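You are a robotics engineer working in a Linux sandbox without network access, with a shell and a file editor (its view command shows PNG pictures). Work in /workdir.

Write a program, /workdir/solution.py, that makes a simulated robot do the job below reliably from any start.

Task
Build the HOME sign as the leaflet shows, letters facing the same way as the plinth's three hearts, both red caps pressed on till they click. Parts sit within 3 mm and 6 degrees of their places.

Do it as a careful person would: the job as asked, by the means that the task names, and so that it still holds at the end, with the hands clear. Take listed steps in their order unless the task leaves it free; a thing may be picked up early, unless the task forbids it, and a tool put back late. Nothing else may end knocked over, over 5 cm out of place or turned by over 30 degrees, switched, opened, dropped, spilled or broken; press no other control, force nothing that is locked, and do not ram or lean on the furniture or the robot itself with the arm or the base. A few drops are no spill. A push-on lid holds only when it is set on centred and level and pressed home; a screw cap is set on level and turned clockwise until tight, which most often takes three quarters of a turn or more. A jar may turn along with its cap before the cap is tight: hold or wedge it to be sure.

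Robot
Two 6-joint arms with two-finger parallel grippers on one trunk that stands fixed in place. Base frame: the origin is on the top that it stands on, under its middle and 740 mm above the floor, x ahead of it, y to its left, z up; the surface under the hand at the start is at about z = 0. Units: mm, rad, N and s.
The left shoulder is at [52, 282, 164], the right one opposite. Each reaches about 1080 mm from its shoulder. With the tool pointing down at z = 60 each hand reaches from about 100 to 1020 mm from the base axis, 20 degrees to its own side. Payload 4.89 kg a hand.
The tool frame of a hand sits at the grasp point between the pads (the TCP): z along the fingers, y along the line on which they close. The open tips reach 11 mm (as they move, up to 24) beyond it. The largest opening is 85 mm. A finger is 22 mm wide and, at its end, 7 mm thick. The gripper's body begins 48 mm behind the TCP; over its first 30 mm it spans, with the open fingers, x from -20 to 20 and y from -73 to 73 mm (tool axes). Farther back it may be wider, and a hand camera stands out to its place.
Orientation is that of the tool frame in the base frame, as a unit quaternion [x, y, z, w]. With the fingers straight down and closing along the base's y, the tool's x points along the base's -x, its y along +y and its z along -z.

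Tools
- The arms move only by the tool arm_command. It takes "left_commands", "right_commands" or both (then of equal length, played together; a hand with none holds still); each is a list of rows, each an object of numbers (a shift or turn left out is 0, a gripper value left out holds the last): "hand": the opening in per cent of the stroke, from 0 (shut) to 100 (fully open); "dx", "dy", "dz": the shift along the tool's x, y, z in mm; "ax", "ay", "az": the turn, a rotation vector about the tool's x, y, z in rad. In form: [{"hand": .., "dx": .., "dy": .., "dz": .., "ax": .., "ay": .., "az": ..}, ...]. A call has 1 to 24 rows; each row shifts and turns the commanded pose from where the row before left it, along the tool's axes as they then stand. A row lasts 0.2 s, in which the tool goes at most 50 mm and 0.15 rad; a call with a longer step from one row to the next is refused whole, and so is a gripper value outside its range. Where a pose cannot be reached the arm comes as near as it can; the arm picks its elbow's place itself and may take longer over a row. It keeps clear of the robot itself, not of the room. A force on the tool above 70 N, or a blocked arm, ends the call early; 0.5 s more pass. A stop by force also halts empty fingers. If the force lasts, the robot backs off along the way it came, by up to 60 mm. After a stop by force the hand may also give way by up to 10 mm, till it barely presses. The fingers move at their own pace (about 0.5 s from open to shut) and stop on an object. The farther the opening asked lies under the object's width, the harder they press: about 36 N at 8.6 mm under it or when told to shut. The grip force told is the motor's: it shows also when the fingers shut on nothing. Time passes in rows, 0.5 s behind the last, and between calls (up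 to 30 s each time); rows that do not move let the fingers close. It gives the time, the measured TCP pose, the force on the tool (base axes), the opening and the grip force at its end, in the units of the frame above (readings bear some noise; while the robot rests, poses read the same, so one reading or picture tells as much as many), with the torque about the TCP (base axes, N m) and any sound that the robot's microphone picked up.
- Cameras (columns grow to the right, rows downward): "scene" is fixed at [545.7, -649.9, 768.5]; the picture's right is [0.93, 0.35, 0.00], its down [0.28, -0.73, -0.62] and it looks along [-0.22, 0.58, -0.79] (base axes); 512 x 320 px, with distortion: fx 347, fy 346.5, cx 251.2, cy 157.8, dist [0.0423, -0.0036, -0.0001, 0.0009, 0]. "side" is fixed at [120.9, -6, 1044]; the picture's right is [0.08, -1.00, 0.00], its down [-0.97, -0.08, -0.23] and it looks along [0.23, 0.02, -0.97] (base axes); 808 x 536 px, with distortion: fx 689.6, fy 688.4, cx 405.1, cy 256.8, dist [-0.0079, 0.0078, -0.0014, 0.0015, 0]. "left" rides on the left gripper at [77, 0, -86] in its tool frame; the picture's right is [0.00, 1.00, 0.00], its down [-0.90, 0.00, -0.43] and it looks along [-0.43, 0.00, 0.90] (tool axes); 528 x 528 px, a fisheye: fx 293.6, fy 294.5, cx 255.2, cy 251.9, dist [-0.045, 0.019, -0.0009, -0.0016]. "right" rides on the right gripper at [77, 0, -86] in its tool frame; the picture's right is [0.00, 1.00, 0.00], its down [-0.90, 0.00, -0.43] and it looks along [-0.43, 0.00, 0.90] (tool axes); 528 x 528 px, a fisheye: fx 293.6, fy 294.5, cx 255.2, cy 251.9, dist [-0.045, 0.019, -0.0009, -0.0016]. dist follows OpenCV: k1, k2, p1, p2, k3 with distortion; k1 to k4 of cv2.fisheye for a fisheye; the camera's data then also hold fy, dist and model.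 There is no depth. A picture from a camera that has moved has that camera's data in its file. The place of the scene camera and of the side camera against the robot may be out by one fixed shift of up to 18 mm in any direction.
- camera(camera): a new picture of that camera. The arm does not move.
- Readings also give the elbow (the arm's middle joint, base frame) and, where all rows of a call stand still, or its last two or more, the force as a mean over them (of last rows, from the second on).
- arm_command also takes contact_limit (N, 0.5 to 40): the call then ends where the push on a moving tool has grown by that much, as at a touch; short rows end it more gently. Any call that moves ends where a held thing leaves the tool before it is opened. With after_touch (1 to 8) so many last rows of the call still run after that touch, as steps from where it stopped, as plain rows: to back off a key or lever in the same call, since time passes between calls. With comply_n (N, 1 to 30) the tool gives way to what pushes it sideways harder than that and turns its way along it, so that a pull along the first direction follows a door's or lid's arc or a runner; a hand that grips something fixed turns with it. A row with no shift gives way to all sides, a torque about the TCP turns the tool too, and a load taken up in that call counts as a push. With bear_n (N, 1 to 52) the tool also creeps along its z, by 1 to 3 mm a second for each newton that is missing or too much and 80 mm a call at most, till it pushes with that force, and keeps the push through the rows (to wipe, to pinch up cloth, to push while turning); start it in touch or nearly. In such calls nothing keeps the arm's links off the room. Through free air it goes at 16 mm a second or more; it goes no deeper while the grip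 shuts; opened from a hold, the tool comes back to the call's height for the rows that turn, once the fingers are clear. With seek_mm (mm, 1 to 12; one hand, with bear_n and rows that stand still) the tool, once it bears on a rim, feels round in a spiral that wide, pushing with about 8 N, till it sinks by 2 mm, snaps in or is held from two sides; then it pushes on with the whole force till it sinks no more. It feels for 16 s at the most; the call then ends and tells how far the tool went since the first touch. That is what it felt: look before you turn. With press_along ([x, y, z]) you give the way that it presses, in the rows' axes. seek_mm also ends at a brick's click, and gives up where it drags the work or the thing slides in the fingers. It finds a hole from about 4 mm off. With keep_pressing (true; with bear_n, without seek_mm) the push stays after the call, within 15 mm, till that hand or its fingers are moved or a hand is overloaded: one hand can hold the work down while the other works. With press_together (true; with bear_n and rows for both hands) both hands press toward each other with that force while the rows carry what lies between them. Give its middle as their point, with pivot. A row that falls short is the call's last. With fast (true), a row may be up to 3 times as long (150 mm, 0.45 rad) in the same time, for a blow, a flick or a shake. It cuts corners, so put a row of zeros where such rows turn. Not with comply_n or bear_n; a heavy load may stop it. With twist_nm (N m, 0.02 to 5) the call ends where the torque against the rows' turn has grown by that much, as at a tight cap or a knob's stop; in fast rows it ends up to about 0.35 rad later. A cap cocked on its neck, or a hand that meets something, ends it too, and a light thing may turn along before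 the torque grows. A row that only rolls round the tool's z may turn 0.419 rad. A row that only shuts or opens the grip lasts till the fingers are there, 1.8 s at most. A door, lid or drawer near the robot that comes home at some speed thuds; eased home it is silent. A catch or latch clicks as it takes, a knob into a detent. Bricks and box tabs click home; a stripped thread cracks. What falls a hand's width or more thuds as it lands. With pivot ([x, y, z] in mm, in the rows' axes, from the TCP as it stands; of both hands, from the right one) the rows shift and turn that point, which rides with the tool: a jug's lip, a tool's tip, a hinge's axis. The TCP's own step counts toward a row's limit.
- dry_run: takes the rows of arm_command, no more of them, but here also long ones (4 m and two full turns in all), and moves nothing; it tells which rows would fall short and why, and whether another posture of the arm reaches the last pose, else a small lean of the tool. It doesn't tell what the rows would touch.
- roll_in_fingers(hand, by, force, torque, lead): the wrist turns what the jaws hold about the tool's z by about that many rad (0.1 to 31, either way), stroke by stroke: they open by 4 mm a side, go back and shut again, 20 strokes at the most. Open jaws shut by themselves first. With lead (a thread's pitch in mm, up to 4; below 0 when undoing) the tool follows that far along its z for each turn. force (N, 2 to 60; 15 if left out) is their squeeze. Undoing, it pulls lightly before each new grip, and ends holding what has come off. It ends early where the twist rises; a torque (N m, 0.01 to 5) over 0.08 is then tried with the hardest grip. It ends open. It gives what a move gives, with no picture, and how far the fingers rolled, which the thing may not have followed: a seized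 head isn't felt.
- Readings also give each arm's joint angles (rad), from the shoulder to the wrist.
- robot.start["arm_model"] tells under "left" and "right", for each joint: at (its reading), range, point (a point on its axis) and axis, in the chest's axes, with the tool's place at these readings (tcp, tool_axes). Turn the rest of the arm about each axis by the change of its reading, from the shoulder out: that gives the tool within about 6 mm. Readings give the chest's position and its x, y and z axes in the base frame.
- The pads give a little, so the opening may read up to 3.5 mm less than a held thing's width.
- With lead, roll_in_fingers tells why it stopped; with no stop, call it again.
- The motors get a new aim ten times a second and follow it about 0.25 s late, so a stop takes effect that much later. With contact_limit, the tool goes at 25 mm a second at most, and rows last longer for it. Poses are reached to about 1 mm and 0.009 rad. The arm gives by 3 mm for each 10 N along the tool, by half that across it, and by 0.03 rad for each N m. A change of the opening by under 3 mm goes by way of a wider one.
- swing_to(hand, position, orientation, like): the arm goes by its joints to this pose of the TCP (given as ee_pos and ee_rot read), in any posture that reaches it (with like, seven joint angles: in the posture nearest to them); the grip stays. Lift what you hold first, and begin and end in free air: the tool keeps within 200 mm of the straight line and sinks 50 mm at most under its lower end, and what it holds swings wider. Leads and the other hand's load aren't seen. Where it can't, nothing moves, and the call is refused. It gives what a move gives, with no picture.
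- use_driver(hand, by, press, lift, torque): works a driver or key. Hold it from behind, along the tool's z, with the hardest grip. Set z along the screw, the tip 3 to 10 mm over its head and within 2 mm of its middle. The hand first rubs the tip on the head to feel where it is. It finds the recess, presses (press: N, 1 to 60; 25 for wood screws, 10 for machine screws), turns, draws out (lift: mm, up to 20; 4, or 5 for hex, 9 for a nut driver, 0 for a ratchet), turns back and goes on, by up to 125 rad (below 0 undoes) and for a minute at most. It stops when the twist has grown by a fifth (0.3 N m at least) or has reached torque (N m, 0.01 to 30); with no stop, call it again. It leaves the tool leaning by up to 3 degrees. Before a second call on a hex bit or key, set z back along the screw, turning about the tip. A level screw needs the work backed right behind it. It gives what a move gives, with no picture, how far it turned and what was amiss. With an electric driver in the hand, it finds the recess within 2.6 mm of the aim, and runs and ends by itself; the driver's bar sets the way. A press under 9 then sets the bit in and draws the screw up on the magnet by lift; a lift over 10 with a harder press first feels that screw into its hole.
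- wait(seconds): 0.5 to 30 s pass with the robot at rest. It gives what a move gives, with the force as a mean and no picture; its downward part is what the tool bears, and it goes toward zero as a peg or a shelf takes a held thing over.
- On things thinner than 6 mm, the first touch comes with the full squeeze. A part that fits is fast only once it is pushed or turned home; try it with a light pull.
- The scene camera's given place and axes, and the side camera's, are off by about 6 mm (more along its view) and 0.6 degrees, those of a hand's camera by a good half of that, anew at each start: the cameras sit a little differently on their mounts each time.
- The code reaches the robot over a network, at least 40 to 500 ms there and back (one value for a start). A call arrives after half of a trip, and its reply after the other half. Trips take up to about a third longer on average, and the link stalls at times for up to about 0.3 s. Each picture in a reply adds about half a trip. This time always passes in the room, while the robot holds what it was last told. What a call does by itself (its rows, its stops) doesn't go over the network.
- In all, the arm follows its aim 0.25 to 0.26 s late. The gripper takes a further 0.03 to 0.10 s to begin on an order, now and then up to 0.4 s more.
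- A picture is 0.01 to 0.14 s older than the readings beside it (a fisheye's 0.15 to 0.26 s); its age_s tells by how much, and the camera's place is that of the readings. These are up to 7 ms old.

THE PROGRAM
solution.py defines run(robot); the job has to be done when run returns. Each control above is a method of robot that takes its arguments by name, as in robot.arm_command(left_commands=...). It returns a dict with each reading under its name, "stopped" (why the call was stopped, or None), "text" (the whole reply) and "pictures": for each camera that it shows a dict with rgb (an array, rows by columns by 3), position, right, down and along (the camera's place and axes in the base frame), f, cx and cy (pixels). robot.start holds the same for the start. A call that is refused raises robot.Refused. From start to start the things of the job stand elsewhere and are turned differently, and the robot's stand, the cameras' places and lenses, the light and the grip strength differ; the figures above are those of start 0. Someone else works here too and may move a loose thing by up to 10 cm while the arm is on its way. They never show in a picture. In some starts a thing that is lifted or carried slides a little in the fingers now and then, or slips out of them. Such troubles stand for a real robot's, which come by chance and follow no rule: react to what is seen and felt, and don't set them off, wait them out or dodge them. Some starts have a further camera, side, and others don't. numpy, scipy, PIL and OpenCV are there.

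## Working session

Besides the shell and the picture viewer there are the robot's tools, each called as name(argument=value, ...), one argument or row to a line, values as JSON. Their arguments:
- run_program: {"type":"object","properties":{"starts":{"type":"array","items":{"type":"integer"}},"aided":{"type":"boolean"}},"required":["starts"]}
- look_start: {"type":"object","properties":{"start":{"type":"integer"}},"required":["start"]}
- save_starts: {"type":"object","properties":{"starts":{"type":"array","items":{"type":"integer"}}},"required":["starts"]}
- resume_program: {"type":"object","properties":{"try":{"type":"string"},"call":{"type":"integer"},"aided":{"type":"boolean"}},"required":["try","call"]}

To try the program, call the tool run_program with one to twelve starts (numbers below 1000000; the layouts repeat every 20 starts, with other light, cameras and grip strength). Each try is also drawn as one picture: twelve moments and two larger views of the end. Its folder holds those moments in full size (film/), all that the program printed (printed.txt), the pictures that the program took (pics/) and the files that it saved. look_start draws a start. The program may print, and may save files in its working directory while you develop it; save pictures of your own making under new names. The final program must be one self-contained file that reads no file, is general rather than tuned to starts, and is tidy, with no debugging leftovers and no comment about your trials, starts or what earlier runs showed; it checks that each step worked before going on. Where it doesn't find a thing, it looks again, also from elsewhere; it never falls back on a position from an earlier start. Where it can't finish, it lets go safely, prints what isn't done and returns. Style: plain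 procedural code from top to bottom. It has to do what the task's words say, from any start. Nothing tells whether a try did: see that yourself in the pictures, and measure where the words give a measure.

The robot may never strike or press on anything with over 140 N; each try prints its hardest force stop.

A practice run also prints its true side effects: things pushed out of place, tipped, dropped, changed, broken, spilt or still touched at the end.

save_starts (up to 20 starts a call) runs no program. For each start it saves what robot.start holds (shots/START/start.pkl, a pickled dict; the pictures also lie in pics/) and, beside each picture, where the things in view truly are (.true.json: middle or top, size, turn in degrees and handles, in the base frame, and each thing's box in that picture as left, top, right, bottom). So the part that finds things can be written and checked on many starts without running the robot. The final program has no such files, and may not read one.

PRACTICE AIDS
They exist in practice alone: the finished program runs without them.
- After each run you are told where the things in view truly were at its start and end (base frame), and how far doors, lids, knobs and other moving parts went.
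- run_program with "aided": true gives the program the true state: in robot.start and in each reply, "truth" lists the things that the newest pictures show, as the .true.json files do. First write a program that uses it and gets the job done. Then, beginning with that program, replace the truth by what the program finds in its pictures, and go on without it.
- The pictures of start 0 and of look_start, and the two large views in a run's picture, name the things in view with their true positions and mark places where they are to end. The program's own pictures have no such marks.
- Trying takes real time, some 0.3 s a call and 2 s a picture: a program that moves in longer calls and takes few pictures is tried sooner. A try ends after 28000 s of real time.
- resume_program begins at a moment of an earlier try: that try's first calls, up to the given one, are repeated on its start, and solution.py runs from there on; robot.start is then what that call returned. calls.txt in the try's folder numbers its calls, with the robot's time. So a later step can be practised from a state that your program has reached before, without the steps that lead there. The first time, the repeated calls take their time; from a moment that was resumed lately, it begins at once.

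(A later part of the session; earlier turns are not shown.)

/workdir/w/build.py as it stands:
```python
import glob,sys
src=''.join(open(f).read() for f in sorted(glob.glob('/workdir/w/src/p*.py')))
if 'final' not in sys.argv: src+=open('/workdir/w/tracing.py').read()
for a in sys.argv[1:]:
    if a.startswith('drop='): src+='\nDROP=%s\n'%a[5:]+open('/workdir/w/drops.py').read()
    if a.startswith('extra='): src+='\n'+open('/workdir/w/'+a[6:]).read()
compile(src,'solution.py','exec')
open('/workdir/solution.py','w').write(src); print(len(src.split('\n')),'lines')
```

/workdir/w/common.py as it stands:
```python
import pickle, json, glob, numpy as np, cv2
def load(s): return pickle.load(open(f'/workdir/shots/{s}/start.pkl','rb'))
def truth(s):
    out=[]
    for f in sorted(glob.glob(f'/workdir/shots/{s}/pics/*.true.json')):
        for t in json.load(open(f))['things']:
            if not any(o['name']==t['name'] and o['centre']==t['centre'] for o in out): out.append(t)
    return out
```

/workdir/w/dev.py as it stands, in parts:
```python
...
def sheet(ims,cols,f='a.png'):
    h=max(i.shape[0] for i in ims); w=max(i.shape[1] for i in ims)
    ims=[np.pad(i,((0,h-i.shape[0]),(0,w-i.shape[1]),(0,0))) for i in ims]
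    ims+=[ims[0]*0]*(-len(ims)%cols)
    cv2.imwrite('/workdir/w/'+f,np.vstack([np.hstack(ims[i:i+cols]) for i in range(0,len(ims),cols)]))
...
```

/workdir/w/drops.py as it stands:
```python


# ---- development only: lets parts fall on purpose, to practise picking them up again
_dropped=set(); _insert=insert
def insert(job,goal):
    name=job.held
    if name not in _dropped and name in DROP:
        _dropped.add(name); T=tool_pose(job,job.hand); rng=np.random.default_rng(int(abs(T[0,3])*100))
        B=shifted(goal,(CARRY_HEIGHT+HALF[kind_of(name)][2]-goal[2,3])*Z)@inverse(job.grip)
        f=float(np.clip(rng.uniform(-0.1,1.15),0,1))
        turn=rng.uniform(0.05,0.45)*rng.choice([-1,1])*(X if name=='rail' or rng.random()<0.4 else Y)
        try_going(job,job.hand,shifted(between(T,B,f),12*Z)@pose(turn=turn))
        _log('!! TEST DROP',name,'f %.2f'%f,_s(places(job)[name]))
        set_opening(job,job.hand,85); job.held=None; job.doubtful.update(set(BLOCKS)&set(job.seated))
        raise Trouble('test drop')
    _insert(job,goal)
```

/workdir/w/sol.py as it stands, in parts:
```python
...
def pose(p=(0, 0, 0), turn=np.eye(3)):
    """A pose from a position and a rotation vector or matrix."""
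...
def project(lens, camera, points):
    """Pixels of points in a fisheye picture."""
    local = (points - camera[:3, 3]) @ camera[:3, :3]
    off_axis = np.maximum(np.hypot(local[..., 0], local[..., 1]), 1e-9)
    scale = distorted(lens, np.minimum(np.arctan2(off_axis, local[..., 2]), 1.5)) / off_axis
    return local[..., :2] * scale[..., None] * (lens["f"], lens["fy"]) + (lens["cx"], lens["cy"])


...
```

run_program(
  starts=[180,181,182,183,184,185,186,187,188,189,190,191],
)

```text
start 180: the program ran to its end; ended at 669 s after 427 calls; force stops 0; side effects: none; picture: runs/022_start180/film.png
truly, at the start (base frame, mm): sign plinth middle [315.0, -43.0, 50.0], turned -90.0 degrees; black letter block middle [346.0, 219.0, 27.0], turned -91.0 degrees; white letter block middle [355.0, 322.0, 27.0], turned 76.0 degrees; blue letter block middle [477.0, 31.0, 22.0], turned 43.0 degrees; purple letter block middle [435.0, 159.0, 27.0], turned -37.0 degrees; sign rail middle [379.0, -345.0, 19.0], turned 37.0 degrees; red dowel cap middle [427.0, -69.0, 10.0], turned -29.0 degrees; red dowel cap middle [231.0, -95.0, 10.0], turned 62.0 degrees; sign leaflet middle [639.0, -75.0, 133.0], turned -89.0 degrees; letter tray middle [361.0, 244.0, 8.0], turned -90.0 degrees
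truly, at the end (base frame, mm): sign plinth middle [315.0, -43.0, 50.0], turned -90.0 degrees; black letter block middle [316.0, 35.0, 56.0], turned -90.0 degrees; white letter block middle [315.0, -17.0, 56.0], turned -90.0 degrees; blue letter block middle [315.0, -69.0, 56.0], turned -90.0 degrees; purple letter block middle [315.0, -121.0, 56.0], turned -90.0 degrees; sign rail middle [315.0, -43.0, 84.0], turned 90.0 degrees; red dowel cap middle [315.0, 35.0, 101.0], turned -29.0 degrees; red dowel cap middle [315.0, -121.0, 101.0], turned -11.0 degrees; sign leaflet middle [639.0, -75.0, 133.0], turned -89.0 degrees; rail tray middle [338.0, -386.0, 8.0], turned -100.0 degrees
the second cap did not go onto its dowel
the sign is built

start 181: the program ran to its end; ended at 966 s after 583 calls; force stops 0; side effects: none; picture: runs/022_start181/film.png
truly, at the start (base frame, mm): sign plinth middle [315.0, -105.0, 50.0], turned -90.0 degrees; black letter block middle [481.0, -136.0, 22.0], turned 18.0 degrees; white letter block middle [358.0, 102.0, 27.0], turned -161.0 degrees; blue letter block middle [216.0, -28.0, 22.0], turned -81.0 degrees; purple letter block middle [230.0, 271.0, 27.0], turned 112.0 degrees; sign rail middle [405.0, -396.0, 19.0], turned 96.0 degrees; red dowel cap middle [234.0, -332.0, 15.0], turned -74.0 degrees; red dowel cap middle [252.0, -423.0, 15.0], turned 140.0 degrees; sign leaflet middle [638.0, -105.0, 133.0], turned -90.0 degrees; rail tray middle [358.0, -392.0, 8.0], turned -93.0 degrees; letter tray middle [350.0, 185.0, 8.0], turned -90.0 degrees
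truly, at the end (base frame, mm): sign plinth middle [313.0, -109.0, 50.0], turned -91.0 degrees; black letter block middle [314.0, -32.0, 56.0], turned -92.0 degrees; white letter block middle [313.0, -83.0, 56.0], turned -91.0 degrees; blue letter block middle [313.0, -135.0, 56.0], turned -91.0 degrees; purple letter block middle [312.0, -187.0, 56.0], turned -90.0 degrees; sign rail middle [313.0, -109.0, 84.0], turned 89.0 degrees; red dowel cap middle [312.0, -187.0, 101.0], turned -81.0 degrees; red dowel cap middle [314.0, -32.0, 101.0], turned 144.0 degrees; letter tray middle [350.0, 185.0, 8.0], turned -90.0 degrees; sign leaflet middle [638.0, -105.0, 133.0], turned -90.0 degrees
the rail did not go onto its dowel
the rail did not go onto its dowel
the rail did not go onto its dowel
the rail did not go onto its dowel
the sign is built

start 182: the program ran to its end; ended at 741 s after 426 calls; force stops 0; side effects: none; picture: runs/022_start182/film.png
truly, at the start (base frame, mm): sign plinth middle [312.0, -212.0, 50.0], turned -91.0 degrees; black letter block middle [403.0, -152.0, 22.0], turned -92.0 degrees; white letter block middle [325.0, 40.0, 27.0], turned 118.0 degrees; blue letter block middle [469.0, -100.0, 22.0], turned 102.0 degrees; purple letter block middle [326.0, 172.0, 27.0], turned -53.0 degrees; sign rail middle [368.0, -564.0, 15.0], turned -48.0 degrees; red dowel cap middle [401.0, -267.0, 10.0], turned -127.0 degrees; red dowel cap middle [189.0, -174.0, 10.0], turned 36.0 degrees; sign leaflet middle [642.0, -256.0, 133.0], turned -90.0 degrees; letter tray middle [356.0, 112.0, 8.0], turned -88.0 degrees; rail tray middle [311.0, -535.0, 8.0], turned -95.0 degrees
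truly, at the end (base frame, mm): sign plinth middle [312.0, -212.0, 50.0], turned -91.0 degrees; black letter block middle [313.0, -134.0, 56.0], turned -90.0 degrees; white letter block middle [313.0, -186.0, 56.0], turned -91.0 degrees; blue letter block middle [312.0, -237.0, 56.0], turned -91.0 degrees; purple letter block middle [311.0, -289.0, 56.0], turned -91.0 degrees; sign rail middle [313.0, -212.0, 84.0], turned -91.0 degrees; red dowel cap middle [311.0, -290.0, 101.0], turned -124.0 degrees; red dowel cap middle [313.0, -134.0, 101.0], turned 38.0 degrees; sign leaflet middle [642.0, -256.0, 133.0], turned -90.0 degrees; letter tray middle [356.0, 112.0, 8.0], turned -88.0 degrees
the sign is built

start 183: the program ran to its end; ended at 795 s after 452 calls; force stops 0; side effects: none; picture: runs/022_start183/film.png
truly, at the start (base frame, mm): sign plinth middle [224.0, -92.0, 50.0], turned -4.0 degrees; black letter block middle [470.0, 63.0, 27.0], turned -71.0 degrees; white letter block middle [384.0, 244.0, 27.0], turned 27.0 degrees; blue letter block middle [402.0, 148.0, 27.0], turned 98.0 degrees; purple letter block middle [280.0, 84.0, 27.0], turned -73.0 degrees; sign rail middle [327.0, -370.0, 18.0], turned 162.0 degrees; red dowel cap middle [315.0, -198.0, 10.0], turned -85.0 degrees; red dowel cap middle [201.0, -519.0, 15.0], turned -133.0 degrees; sign leaflet middle [645.0, -125.0, 133.0], turned -90.0 degrees; letter tray middle [357.0, 166.0, 8.0], turned -90.0 degrees; rail tray middle [349.0, -427.0, 8.0], turned -95.0 degrees
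truly, at the end (base frame, mm): sign plinth middle [311.0, -105.0, 50.0], turned -5.0 degrees; black letter block middle [233.0, -98.0, 56.0], turned -5.0 degrees; white letter block middle [285.0, -103.0, 56.0], turned -5.0 degrees; blue letter block middle [337.0, -106.0, 56.0], turned -4.0 degrees; purple letter block middle [389.0, -111.0, 56.0], turned -5.0 degrees; sign rail middle [311.0, -105.0, 84.0], turned 175.0 degrees; red dowel cap middle [233.0, -98.0, 101.0], turned -88.0 degrees; red dowel cap middle [389.0, -111.0, 101.0], turned -135.0 degrees; sign leaflet middle [645.0, -125.0, 133.0], turned -90.0 degrees; rail tray middle [349.0, -427.0, 8.0], turned -95.0 degrees; letter tray middle [357.0, 166.0, 8.0], turned -90.0 degrees
the left hand did not arrive: stopped in row 8 (left hand): the held thing left the tool; the commanded pose is now the measured one
the sign is built

start 184: the program ran to its end; ended at 704 s after 498 calls; force stops 0; side effects: none; picture: runs/022_start184/film.png
truly, at the start (base frame, mm): sign plinth middle [336.0, 3.0, 50.0], turned -77.0 degrees; black letter block middle [210.0, -21.0, 22.0], turned -90.0 degrees; white letter block middle [447.0, 214.0, 27.0], turned -116.0 degrees; blue letter block middle [241.0, 420.0, 27.0], turned 11.0 degrees; purple letter block middle [218.0, 348.0, 27.0], turned 88.0 degrees; sign rail middle [283.0, -310.0, 11.0], turned 90.0 degrees; red dowel cap middle [396.0, -287.0, 15.0], turned -117.0 degrees; red dowel cap middle [408.0, -349.0, 15.0], turned 8.0 degrees; sign leaflet middle [628.0, -111.0, 133.0], turned -86.0 degrees; rail tray middle [336.0, -293.0, 8.0], turned -92.0 degrees; letter tray middle [324.0, 321.0, 8.0], turned -92.0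 degrees
truly, at the end (base frame, mm): sign plinth middle [336.0, 3.0, 50.0], turned -77.0 degrees; black letter block middle [318.0, 78.0, 56.0], turned -77.0 degrees; white letter block middle [330.0, 28.0, 56.0], turned -77.0 degrees; blue letter block middle [341.0, -22.0, 56.0], turned -76.0 degrees; purple letter block middle [354.0, -74.0, 56.0], turned -77.0 degrees; sign rail middle [336.0, 3.0, 84.0], turned 103.0 degrees; red dowel cap middle [318.0, 79.0, 101.0], turned -110.0 degrees; red dowel cap middle [354.0, -73.0, 101.0], turned -117.0 degrees; rail tray middle [336.0, -293.0, 8.0], turned -92.0 degrees; sign leaflet middle [628.0, -111.0, 133.0], turned -86.0 degrees
the E block did not go onto its dowel
the right hand did not arrive: stopped in row 4 (right hand): the held thing left the tool; the commanded pose is now the measured one
the sign is built

start 185: the program ran to its end; ended at 683 s after 440 calls; force stops 0; side effects: none; picture: runs/022_start185/film.png
truly, at the start (base frame, mm): sign plinth middle [277.0, -147.0, 50.0], turned 24.0 degrees; black letter block middle [316.0, 229.0, 27.0], turned -59.0 degrees; white letter block middle [253.0, 141.0, 27.0], turned 21.0 degrees; blue letter block middle [476.0, -159.0, 22.0], turned -125.0 degrees; purple letter block middle [256.0, 286.0, 27.0], turned 81.0 degrees; sign rail middle [425.0, -365.0, 15.0], turned 122.0 degrees; red dowel cap middle [219.0, -348.0, 15.0], turned -174.0 degrees; red dowel cap middle [299.0, -379.0, 15.0], turned 174.0 degrees; sign leaflet middle [638.0, -105.0, 133.0], turned -90.0 degrees; rail tray middle [350.0, -395.0, 8.0], turned -90.0 degrees; letter tray middle [339.0, 209.0, 8.0], turned -103.0 degrees
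truly, at the end (base frame, mm): sign plinth middle [277.0, -147.0, 50.0], turned 24.0 degrees; black letter block middle [207.0, -179.0, 56.0], turned 24.0 degrees; white letter block middle [253.0, -158.0, 56.0], turned 24.0 degrees; blue letter block middle [301.0, -137.0, 56.0], turned 24.0 degrees; purple letter block middle [349.0, -116.0, 56.0], turned 24.0 degrees; sign rail middle [277.0, -148.0, 84.0], turned 24.0 degrees; red dowel cap middle [349.0, -115.0, 101.0], turned -168.0 degrees; red dowel cap middle [206.0, -179.0, 101.0], turned -177.0 degrees; letter tray middle [339.0, 209.0, 8.0], turned -103.0 degrees; sign leaflet middle [638.0, -105.0, 133.0], turned -90.0 degrees
the left hand did not arrive: stopped in row 9 (left hand): the held thing left the tool; the commanded pose is now the measured one
the sign is built

start 186: the program ran to its end; ended at 650 s after 432 calls; force stops 0; side effects: none; picture: runs/022_start186/film.png
truly, at the start (base frame, mm): sign plinth middle [246.0, -52.0, 50.0], turned 8.0 degrees; black letter block middle [402.0, 340.0, 27.0], turned -167.0 degrees; white letter block middle [190.0, 81.0, 22.0], turned -142.0 degrees; blue letter block middle [237.0, 287.0, 27.0], turned -44.0 degrees; purple letter block middle [323.0, 375.0, 27.0], turned -38.0 degrees; sign rail middle [315.0, -388.0, 11.0], turned -179.0 degrees; red dowel cap middle [283.0, -305.0, 15.0], turned -178.0 degrees; red dowel cap middle [500.0, -126.0, 10.0], turned -96.0 degrees; sign leaflet middle [638.0, -5.0, 133.0], turned -90.0 degrees; letter tray middle [360.0, 278.0, 8.0], turned -92.0 degrees; rail tray middle [331.0, -319.0, 8.0], turned -86.0 degrees
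truly, at the end (base frame, mm): sign plinth middle [246.0, -52.0, 50.0], turned 8.0 degrees; black letter block middle [169.0, -63.0, 56.0], turned 8.0 degrees; white letter block middle [220.0, -56.0, 56.0], turned 8.0 degrees; blue letter block middle [271.0, -49.0, 56.0], turned 8.0 degrees; purple letter block middle [323.0, -41.0, 56.0], turned 8.0 degrees; sign rail middle [247.0, -52.0, 84.0], turned -172.0 degrees; red dowel cap middle [323.0, -42.0, 101.0], turned 170.0 degrees; red dowel cap middle [169.0, -63.0, 100.0], turned -113.0 degrees; letter tray middle [360.0, 278.0, 8.0], turned -92.0 degrees; sign leaflet middle [638.0, -5.0, 133.0], turned -90.0 degrees
the sign is built

start 187: the program ran to its end; ended at 1906 s after 1112 calls; force stops 0; side effects: none; picture: runs/022_start187/film.png
truly, at the start (base frame, mm): sign plinth middle [368.0, -110.0, 50.0], turned -12.0 degrees; black letter block middle [318.0, 147.0, 27.0], turned 155.0 degrees; white letter block middle [352.0, 316.0, 27.0], turned 139.0 degrees; blue letter block middle [255.0, 5.0, 22.0], turned -49.0 degrees; purple letter block middle [257.0, 294.0, 27.0], turned 41.0 degrees; sign rail middle [315.0, -457.0, 16.0], turned 15.0 degrees; red dowel cap middle [230.0, -310.0, 15.0], turned -88.0 degrees; red dowel cap middle [208.0, -355.0, 15.0], turned -130.0 degrees; sign leaflet middle [644.0, -44.0, 133.0], turned -90.0 degrees; rail tray middle [352.0, -385.0, 8.0], turned -89.0 degrees; letter tray middle [344.0, 224.0, 8.0], turned -81.0 degrees
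truly, at the end (base frame, mm): sign plinth middle [368.0, -110.0, 50.0], turned -12.0 degrees; black letter block middle [292.0, -94.0, 56.0], turned -12.0 degrees; white letter block middle [342.0, -105.0, 56.0], turned -12.0 degrees; blue letter block middle [394.0, -115.0, 56.0], turned -12.0 degrees; purple letter block middle [444.0, -125.0, 56.0], turned -12.0 degrees; sign rail middle [369.0, -110.0, 84.0], turned -12.0 degrees; red dowel cap middle [292.0, -94.0, 102.0], turned -105.0 degrees; red dowel cap middle [444.0, -126.0, 101.0], turned 52.0 degrees; sign leaflet middle [644.0, -44.0, 133.0], turned -90.0 degrees; rail tray middle [336.0, -386.0, 8.0], turned -88.0 degrees
the heart block did not go onto its dowel
the left hand did not arrive: stopped in row 8 (left hand): the held thing left the tool; the commanded pose is now the measured one
the right hand did not arrive: stopped in row 4 (right hand): the held thing left the tool; the commanded pose is now the measured one
the right hand did not arrive: stopped in row 4 (right hand): the held thing left the tool; the commanded pose is now the measured one
the right hand did not arrive: stopped in row 4 (right hand): the held thing left the tool; the commanded pose is now the measured one
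the right hand did not arrive: stopped in row 4 (right hand): the held thing left the tool; the commanded pose is now the measured one
the fingers met something on their way to the second cap
the right hand did not arrive: stopped in row 4 (right hand): the held thing left the tool; the commanded pose is now the measured one
the right hand did not arrive: stopped in row 3 (right hand): the held thing left the tool; the commanded pose is now the measured one
the right hand did not arrive: stopped in row 4 (right hand): the held thing left the tool; the commanded pose is now the measured one
the fingers met something on their way to the second cap
the left hand did not arrive: stopped in row 4 (left hand): the held thing left the tool; the commanded pose is now the measured one
the second cap did not go onto its dowel
the plinth has moved
the left hand was stopped: stopped in row 3 (left hand): the held thing left the tool; the commanded pose is now the measured one
the sign is built

start 188: the program ran to its end; ended at 814 s after 412 calls; force stops 0; side effects: none; picture: runs/022_start188/film.png
truly, at the start (base frame, mm): sign plinth middle [386.0, 40.0, 50.0], turned 3.0 degrees; black letter block middle [159.0, 113.0, 22.0], turned 160.0 degrees; white letter block middle [252.0, 258.0, 27.0], turned 59.0 degrees; blue letter block middle [394.0, 276.0, 27.0], turned 0.0 degrees; purple letter block middle [290.0, 366.0, 27.0], turned -55.0 degrees; sign rail middle [324.0, -93.0, 6.0], turned -18.0 degrees; red dowel cap middle [256.0, -385.0, 15.0], turned 93.0 degrees; red dowel cap middle [490.0, -209.0, 15.0], turned -14.0 degrees; sign leaflet middle [647.0, 12.0, 133.0], turned -90.0 degrees; rail tray middle [365.0, -298.0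, 8.0], turned -90.0 degrees
truly, at the end (base frame, mm): sign plinth middle [386.0, 40.0, 50.0], turned 3.0 degrees; black letter block middle [308.0, 36.0, 56.0], turned 3.0 degrees; white letter block middle [359.0, 39.0, 56.0], turned 3.0 degrees; blue letter block middle [412.0, 41.0, 56.0], turned 3.0 degrees; purple letter block middle [463.0, 44.0, 56.0], turned 3.0 degrees; sign rail middle [386.0, 40.0, 84.0], turned 3.0 degrees; red dowel cap middle [308.0, 36.0, 100.0], turned 108.0 degrees; red dowel cap middle [464.0, 44.0, 101.0], turned -19.0 degrees; rail tray middle [365.0, -298.0, 8.0], turned -90.0 degrees; sign leaflet middle [647.0, 12.0, 133.0], turned -90.0 degrees
the sign is built

start 189: the program ran to its end; ended at 609 s after 392 calls; force stops 0; side effects: none; picture: runs/022_start189/film.png
truly, at the start (base frame, mm): sign plinth middle [191.0, -182.0, 50.0], turned 163.0 degrees; black letter block middle [170.0, 178.0, 27.0], turned 44.0 degrees; white letter block middle [397.0, -21.0, 22.0], turned -93.0 degrees; blue letter block middle [360.0, 141.0, 27.0], turned 89.0 degrees; purple letter block middle [267.0, 285.0, 27.0], turned -129.0 degrees; sign rail middle [338.0, -486.0, 19.0], turned -105.0 degrees; red dowel cap middle [261.0, -36.0, 10.0], turned 31.0 degrees; red dowel cap middle [420.0, -251.0, 10.0], turned -161.0 degrees; sign leaflet middle [569.0, -238.0, 133.0], turned -90.0 degrees; letter tray middle [262.0, 182.0, 8.0], turned -98.0 degrees; rail tray middle [294.0, -481.0, 8.0], turned -90.0 degrees
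truly, at the end (base frame, mm): sign plinth middle [191.0, -182.0, 50.0], turned 163.0 degrees; black letter block middle [265.0, -204.0, 56.0], turned 163.0 degrees; white letter block middle [216.0, -189.0, 56.0], turned 163.0 degrees; blue letter block middle [166.0, -174.0, 56.0], turned 163.0 degrees; purple letter block middle [116.0, -160.0, 56.0], turned 163.0 degrees; sign rail middle [191.0, -181.0, 84.0], turned -17.0 degrees; red dowel cap middle [266.0, -204.0, 100.0], turned 16.0 degrees; red dowel cap middle [116.0, -159.0, 101.0], turned -175.0 degrees; letter tray middle [262.0, 182.0, 8.0], turned -98.0 degrees
the sign is built

start 190: the program ran to its end; ended at 668 s after 447 calls; force stops 0; side effects: none; picture: runs/022_start190/film.png
truly, at the start (base frame, mm): sign plinth middle [214.0, -90.0, 50.0], turned 50.0 degrees; black letter block middle [398.0, 4.0, 22.0], turned -126.0 degrees; white letter block middle [330.0, 243.0, 27.0], turned -63.0 degrees; blue letter block middle [406.0, -161.0, 22.0], turned -93.0 degrees; purple letter block middle [222.0, 126.0, 27.0], turned -177.0 degrees; sign rail middle [333.0, -356.0, 17.0], turned -151.0 degrees; red dowel cap middle [280.0, -460.0, 15.0], turned 94.0 degrees; red dowel cap middle [208.0, -425.0, 15.0], turned -110.0 degrees; sign leaflet middle [589.0, -82.0, 133.0], turned -90.0 degrees; letter tray middle [303.0, 222.0, 8.0], turned -94.0 degrees; rail tray middle [311.0, -381.0, 8.0], turned -88.0 degrees
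truly, at the end (base frame, mm): sign plinth middle [214.0, -90.0, 50.0], turned 50.0 degrees; black letter block middle [164.0, -149.0, 56.0], turned 50.0 degrees; white letter block middle [197.0, -110.0, 56.0], turned 50.0 degrees; blue letter block middle [231.0, -70.0, 56.0], turned 50.0 degrees; purple letter block middle [263.0, -30.0, 56.0], turned 50.0 degrees; sign rail middle [213.0, -90.0, 84.0], turned -130.0 degrees; red dowel cap middle [264.0, -30.0, 101.0], turned 89.0 degrees; red dowel cap middle [164.0, -150.0, 101.0], turned 47.0 degrees; letter tray middle [303.0, 222.0, 8.0], turned -94.0 degrees; sign leaflet middle [589.0, -82.0, 133.0], turned -90.0 degrees
the heart block is not where it was
the first cap did not go onto its dowel
the sign is built

start 191: the program ran to its end; ended at 856 s after 526 calls; force stops 0; side effects: none; picture: runs/022_start191/film.png
truly, at the start (base frame, mm): sign plinth middle [145.0, -220.0, 50.0], turned 141.0 degrees; black letter block middle [436.0, 159.0, 27.0], turned 90.0 degrees; white letter block middle [452.0, 6.0, 27.0], turned -173.0 degrees; blue letter block middle [435.0, -125.0, 22.0], turned 156.0 degrees; purple letter block middle [222.0, 49.0, 27.0], turned 155.0 degrees; sign rail middle [342.0, -484.0, 19.0], turned 160.0 degrees; red dowel cap middle [341.0, -324.0, 10.0], turned 1.0 degrees; red dowel cap middle [445.0, -206.0, 10.0], turned 43.0 degrees; rail tray middle [318.0, -547.0, 8.0], turned -73.0 degrees; sign leaflet middle [643.0, -171.0, 133.0], turned -91.0 degrees; letter tray middle [337.0, 99.0, 8.0], turned -99.0 degrees
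truly, at the end (base frame, mm): sign plinth middle [145.0, -220.0, 50.0], turned 141.0 degrees; black letter block middle [206.0, -270.0, 56.0], turned 141.0 degrees; white letter block middle [166.0, -236.0, 56.0], turned 141.0 degrees; blue letter block middle [126.0, -204.0, 56.0], turned 141.0 degrees; purple letter block middle [85.0, -172.0, 56.0], turned 141.0 degrees; sign rail middle [145.0, -220.0, 84.0], turned 141.0 degrees; red dowel cap middle [206.0, -269.0, 101.0], turned -29.0 degrees; red dowel cap middle [85.0, -171.0, 100.0], turned 37.0 degrees; sign leaflet middle [643.0, -171.0, 133.0], turned -91.0 degrees; letter tray middle [337.0, 99.0, 8.0], turned -99.0 degrees
the sign is built
```

```bash
cd /workdir; cp -r w/src w/src_022; cp solution.py w/final_022.py; ls runs/022_start187/pics/*.png | wc -l; python3 - <<'EOF'
import glob,json,numpy as np
fs=sorted(glob.glob('/workdir/runs/022_start187/pics/*.json'),key=lambda f:int(f.split('/')[-1].split('_')[0]))
for i,f in enumerate(fs):
    L=json.load(open(f)); 
    if i>55: print(i,f.split('/')[-1][:-5],np.round(L['position']).astype(int).tolist(),end=' | ')
EOF
```

```text
178
56 330_right [319, 344, 178] | 57 343_right [522, -141, 259] | 58 350_right [520, -142, 226] | 59 362_right [519, -141, 202] | 60 366_right [441, -284, 282] | 61 370_right [347, -540, 211] | 62 375_right [231, -457, 216] | 63 381_right [244, -491, 173] | 64 394_right [296, -96, 251] | 65 399_right [297, -95, 219] | 66 406_right [297, -96, 222] | 67 415_left [193, -387, 147] | 68 420_left [196, -228, 144] | 69 426_left [199, -239, 169] | 70 442_left [268, -21, 249] | 71 448_left [268, -22, 216] | 72 462_left [254, -248, 185] | 73 468_left [270, -422, 148] | 74 478_right [226, -355, 189] | 75 490_right [200, -358, 304] |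 76 494_right [218, -78, 234] | 77 498_right [269, -88, 234] | 78 502_right [319, -100, 232] | 79 506_right [370, -111, 234] | 80 515_left [143, -292, 146] | 81 519_left [272, -422, 145] | 82 529_right [221, -354, 191] | 83 543_right [200, -355, 304] | 84 547_right [216, -78, 234] | 85 551_right [269, -90, 234] | 86 555_right [318, -100, 233] | 87 559_right [370, -110, 234] | 88 568_left [139, -292, 146] | 89 572_left [269, -419, 146] | 90 582_right [224, -357, 192] | 91 594_right [198, -355, 304] | 92 598_right [219, -80, 234] | 93 602_right [268, -88, 232] | 94 606_right [319, -99, 234] | 95 610_right [370, -110, 234] | 96 618_left [168, -276, 146] | 97 623_left [240, -441, 145] | 98 633_right [249, -356, 187] | 99 646_right [215, -355, 306] | 100 651_right [217, -78, 233] | 101 655_right [268, -91, 233] | 102 659_right [318, -99, 234] | 103 663_right [371, -110, 234] | 104 671_left [170, -277, 145] | 105 675_left [235, -440, 145] | 106 686_right [194, -196, 87] | 107 695_right [196, -222, 206] | 108 703_left [166, -272, 150] | 109 707_left [235, -440, 146] | 110 718_right [219, -354, 188] | 111 729_right [193, -355, 304] | 112 735_right [218, -78, 232] | 113 739_right [270, -87, 233] | 114 743_right [319, -101, 233] | 115 747_right [372, -110, 232] | 116 756_left [165, -274, 147] | 117 760_left [233, -441, 148] | 118 770_right [217, -356, 191] | 119 787_right [190, -356, 304] | 120 791_right [220, -78, 234] | 121 795_right [267, -91, 233] | 122 799_right [320, -100, 233] | 123 803_right [370, -109, 234] | 124 811_left [161, -276, 146] | 125 815_left [235, -441, 147] | 126 826_right [240, -359, 188] | 127 839_right [209, -359, 305] | 128 843_right [217, -78, 235] | 129 847_right [268, -89, 233] | 130 851_right [321, -100, 232] | 131 855_right [369, -109, 235] | 132 863_left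 [156, -275, 148] | 133 867_left [228, -442, 147] | 134 878_right [194, -312, 186] | 135 889_right [192, -338, 306] | 136 897_left [158, -277, 149] | 137 901_left [224, -438, 147] | 138 909_left [326, -359, 132] | 139 925_left [304, -357, 236] | 140 932_left [217, -78, 233] | 141 936_left [266, -90, 232] | 142 940_left [319, -99, 235] | 143 948_right [369, -110, 233] | 144 957_left [154, -271, 146] | 145 961_left [227, -444, 146] | 146 968_left [327, -355, 129] | 147 983_left [561, -122, 215] | 148 989_left [562, -120, 185] | 149 999_left [562, -120, 238] | 150 1004_left [542, -40, 284] | 151 1008_left [196, -37, 283] | 152 1013_left [378, -28, 217] | 153 1017_left [380, -29, 238] | 154 1023_left [180, -111, 283] | 155 1028_left [544, -181, 284] | 156 1033_left [550, -180, 216] | 157 1039_left [551, -179, 236] | 158 1046_left [218, -78, 230] | 159 1050_left [267, -90, 234] | 160 1054_left [319, -100, 234] | 161 1063_right [368, -112, 233] | 162 1067_right [280, 72, 145] | 163 1071_right [363, -56, 146] | 164 1078_right [365, 65, 186] | 165 1092_right [494, -1, 99] | 166 1101_right [517, 0, 194] | 167 1105_right [457, 3, 143] | 168 1111_right [333, 85, 142] | 169 1117_right [331, 69, 163] | 170 1131_right [403, -62, 247] | 171 1139_right [402, -62, 215] | 172 1148_right [404, -61, 228] | 173 1152_right [218, -80, 232] | 174 1156_right [319, -100, 233] | 175 1160_right [370, -111, 234] | 176 1164_right [270, -89, 233] | 177 1169_right [521, -123, 287] | 
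```

View /workdir/runs/022_start187/film.png

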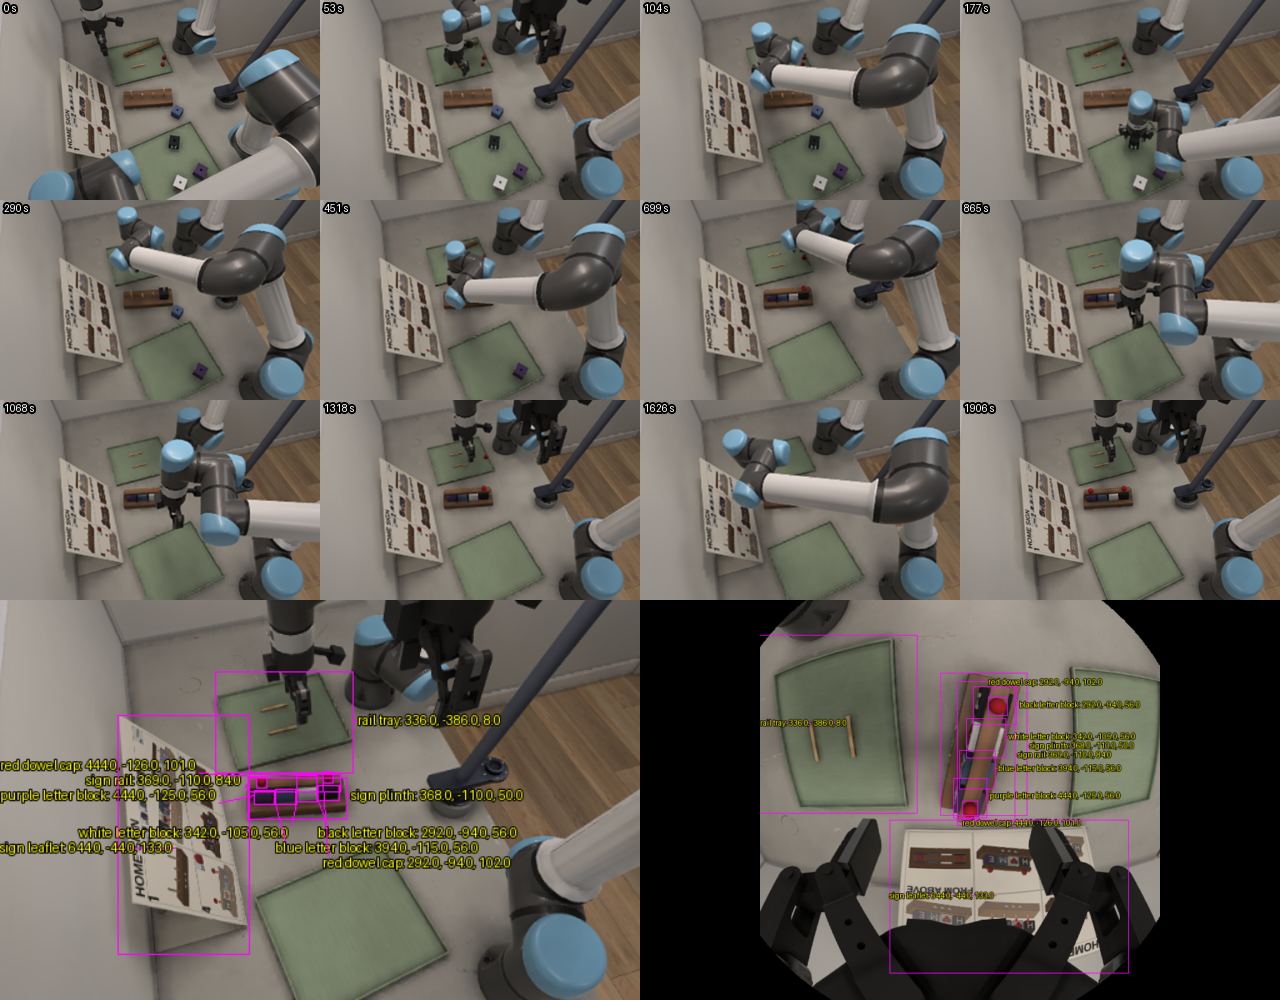

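```bash
cd /workdir/w; cat > crops.py <<'EOF'
# crops.py RUN_startN x,y,z size idx... : crops of a try's own pictures round a point
from dev import *
import json
fs=sorted(glob.glob(f'/workdir/runs/{sys.argv[1]}/pics/*.json'),key=lambda f:int(f.split('/')[-1].split('_')[0]))
p=np.array(list(map(float,sys.argv[2].split(',')))); r=int(sys.argv[3]); ims=[]
for i in map(int,sys.argv[4:]):
    L=json.load(open(fs[i])); C=pose(L['position'],np.column_stack([L['right'],L['down'],L['along']])); u=project(L,C,p)
    im=cv2.getRectSubPix(cv2.imread(fs[i][:-4]+'png'),(2*r,2*r),tuple(map(float,np.clip(u,0,527)))); im=cv2.resize(im,(240,240),interpolation=cv2.INTER_CUBIC)
    im=np.clip(im*1.4,0,255).astype(np.uint8); cv2.putText(im,'%d %s'%(i,fs[i].split('/')[-1][:-5]),(2,14),0,.45,(0,255,255),1); ims.append(im)
sheet(ims,5)
EOF
python3 crops.py 022_start187 205,-355,12 55 67 72 73 74 75 80 81 82 83 88 89 90 96 97 98 104 105 106 109 110
```

```text
(no output)
```

View /workdir/w/a.png

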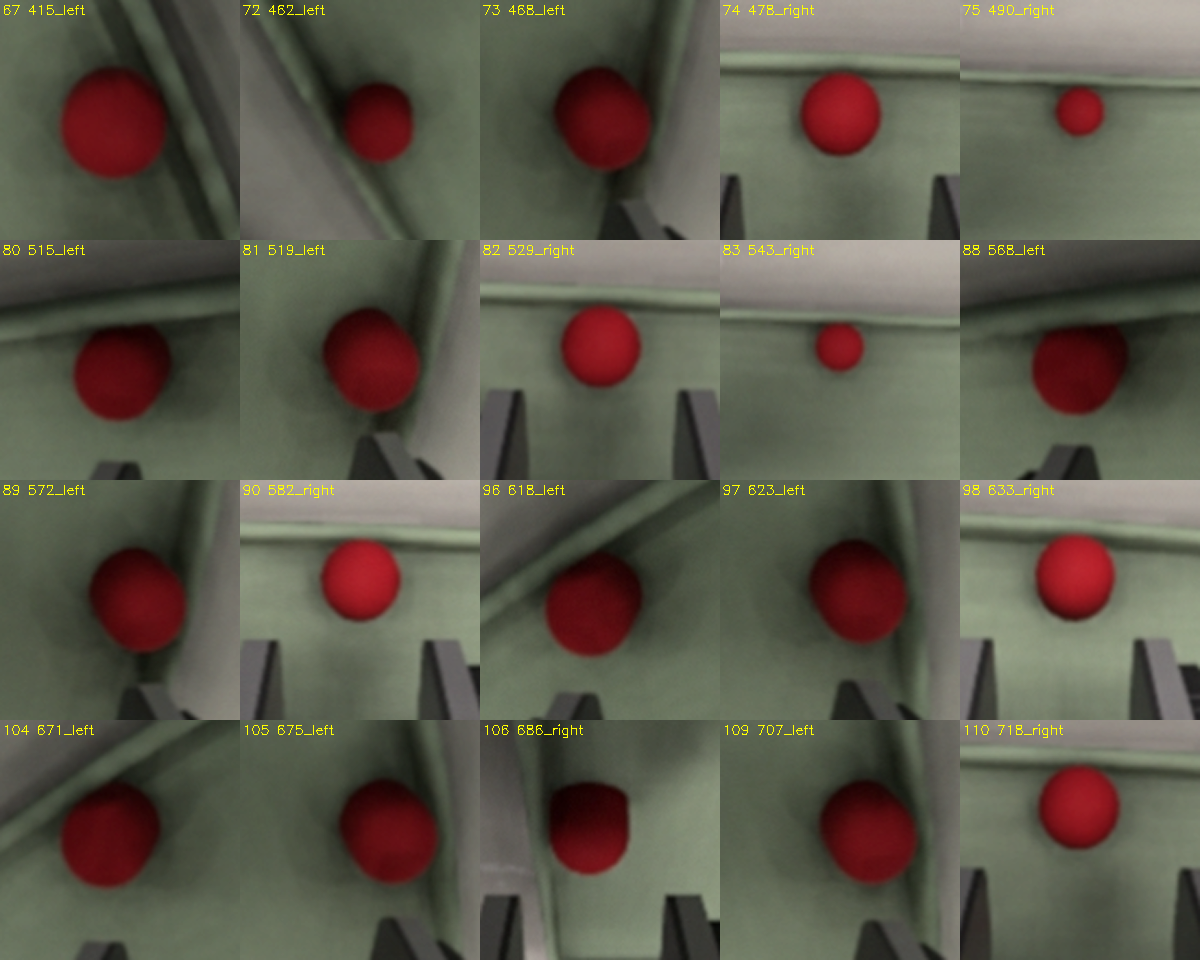

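```bash
cd /workdir/w; python3 build.py
```

```text
1800 lines
```

run_program(
  starts=[187,181],
  aided=true,
)

```text
start 187: the program ran to its end; ended at 1151 s after 658 calls; force stops 0; side effects: none; picture: runs/023_start187/film.png
truly, at the start (base frame, mm): sign plinth middle [368.0, -110.0, 50.0], turned -12.0 degrees; black letter block middle [318.0, 147.0, 27.0], turned 155.0 degrees; white letter block middle [352.0, 316.0, 27.0], turned 139.0 degrees; blue letter block middle [255.0, 5.0, 22.0], turned -49.0 degrees; purple letter block middle [257.0, 294.0, 27.0], turned 41.0 degrees; sign rail middle [315.0, -457.0, 16.0], turned 15.0 degrees; red dowel cap middle [230.0, -310.0, 15.0], turned -88.0 degrees; red dowel cap middle [208.0, -355.0, 15.0], turned -130.0 degrees; sign leaflet middle [644.0, -44.0, 133.0], turned -90.0 degrees; rail tray middle [352.0, -385.0, 8.0], turned -89.0 degrees; letter tray middle [344.0, 224.0, 8.0], turned -81.0 degrees
truly, at the end (base frame, mm): sign plinth middle [368.0, -111.0, 50.0], turned -12.0 degrees; black letter block middle [291.0, -95.0, 56.0], turned -12.0 degrees; white letter block middle [343.0, -106.0, 56.0], turned -11.0 degrees; blue letter block middle [394.0, -116.0, 56.0], turned -12.0 degrees; purple letter block middle [444.0, -126.0, 56.0], turned -12.0 degrees; sign rail middle [368.0, -110.0, 84.0], turned -11.0 degrees; red dowel cap middle [444.0, -126.0, 101.0], turned -87.0 degrees; red dowel cap middle [292.0, -95.0, 101.0], turned -137.0 degrees; rail tray middle [345.0, -384.0, 8.0], turned -88.0 degrees; sign leaflet middle [644.0, -44.0, 133.0], turned -90.0 degrees
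the sign is built

start 181: the program ran to its end; ended at 679 s after 444 calls; force stops 0; side effects: none; picture: runs/023_start181/film.png
truly, at the start (base frame, mm): sign plinth middle [315.0, -105.0, 50.0], turned -90.0 degrees; black letter block middle [481.0, -136.0, 22.0], turned 18.0 degrees; white letter block middle [358.0, 102.0, 27.0], turned -161.0 degrees; blue letter block middle [216.0, -28.0, 22.0], turned -81.0 degrees; purple letter block middle [230.0, 271.0, 27.0], turned 112.0 degrees; sign rail middle [405.0, -396.0, 19.0], turned 96.0 degrees; red dowel cap middle [234.0, -332.0, 15.0], turned -74.0 degrees; red dowel cap middle [252.0, -423.0, 15.0], turned 140.0 degrees; sign leaflet middle [638.0, -105.0, 133.0], turned -90.0 degrees; rail tray middle [358.0, -392.0, 8.0], turned -93.0 degrees; letter tray middle [350.0, 185.0, 8.0], turned -90.0 degrees
truly, at the end (base frame, mm): sign plinth middle [394.0, -113.0, 50.0], turned -93.0 degrees; black letter block middle [398.0, -35.0, 56.0], turned -93.0 degrees; white letter block middle [395.0, -88.0, 56.0], turned -94.0 degrees; blue letter block middle [392.0, -139.0, 56.0], turned -93.0 degrees; purple letter block middle [390.0, -190.0, 56.0], turned -93.0 degrees; sign rail middle [393.0, -114.0, 84.0], turned 87.0 degrees; red dowel cap middle [389.0, -191.0, 101.0], turned -69.0 degrees; red dowel cap middle [398.0, -35.0, 101.0], turned 135.0 degrees; sign leaflet middle [638.0, -105.0, 133.0], turned -90.0 degrees; rail tray middle [358.0, -392.0, 8.0], turned -93.0 degrees; letter tray middle [350.0, 185.0, 8.0], turned -90.0 degrees
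the sign is built
```

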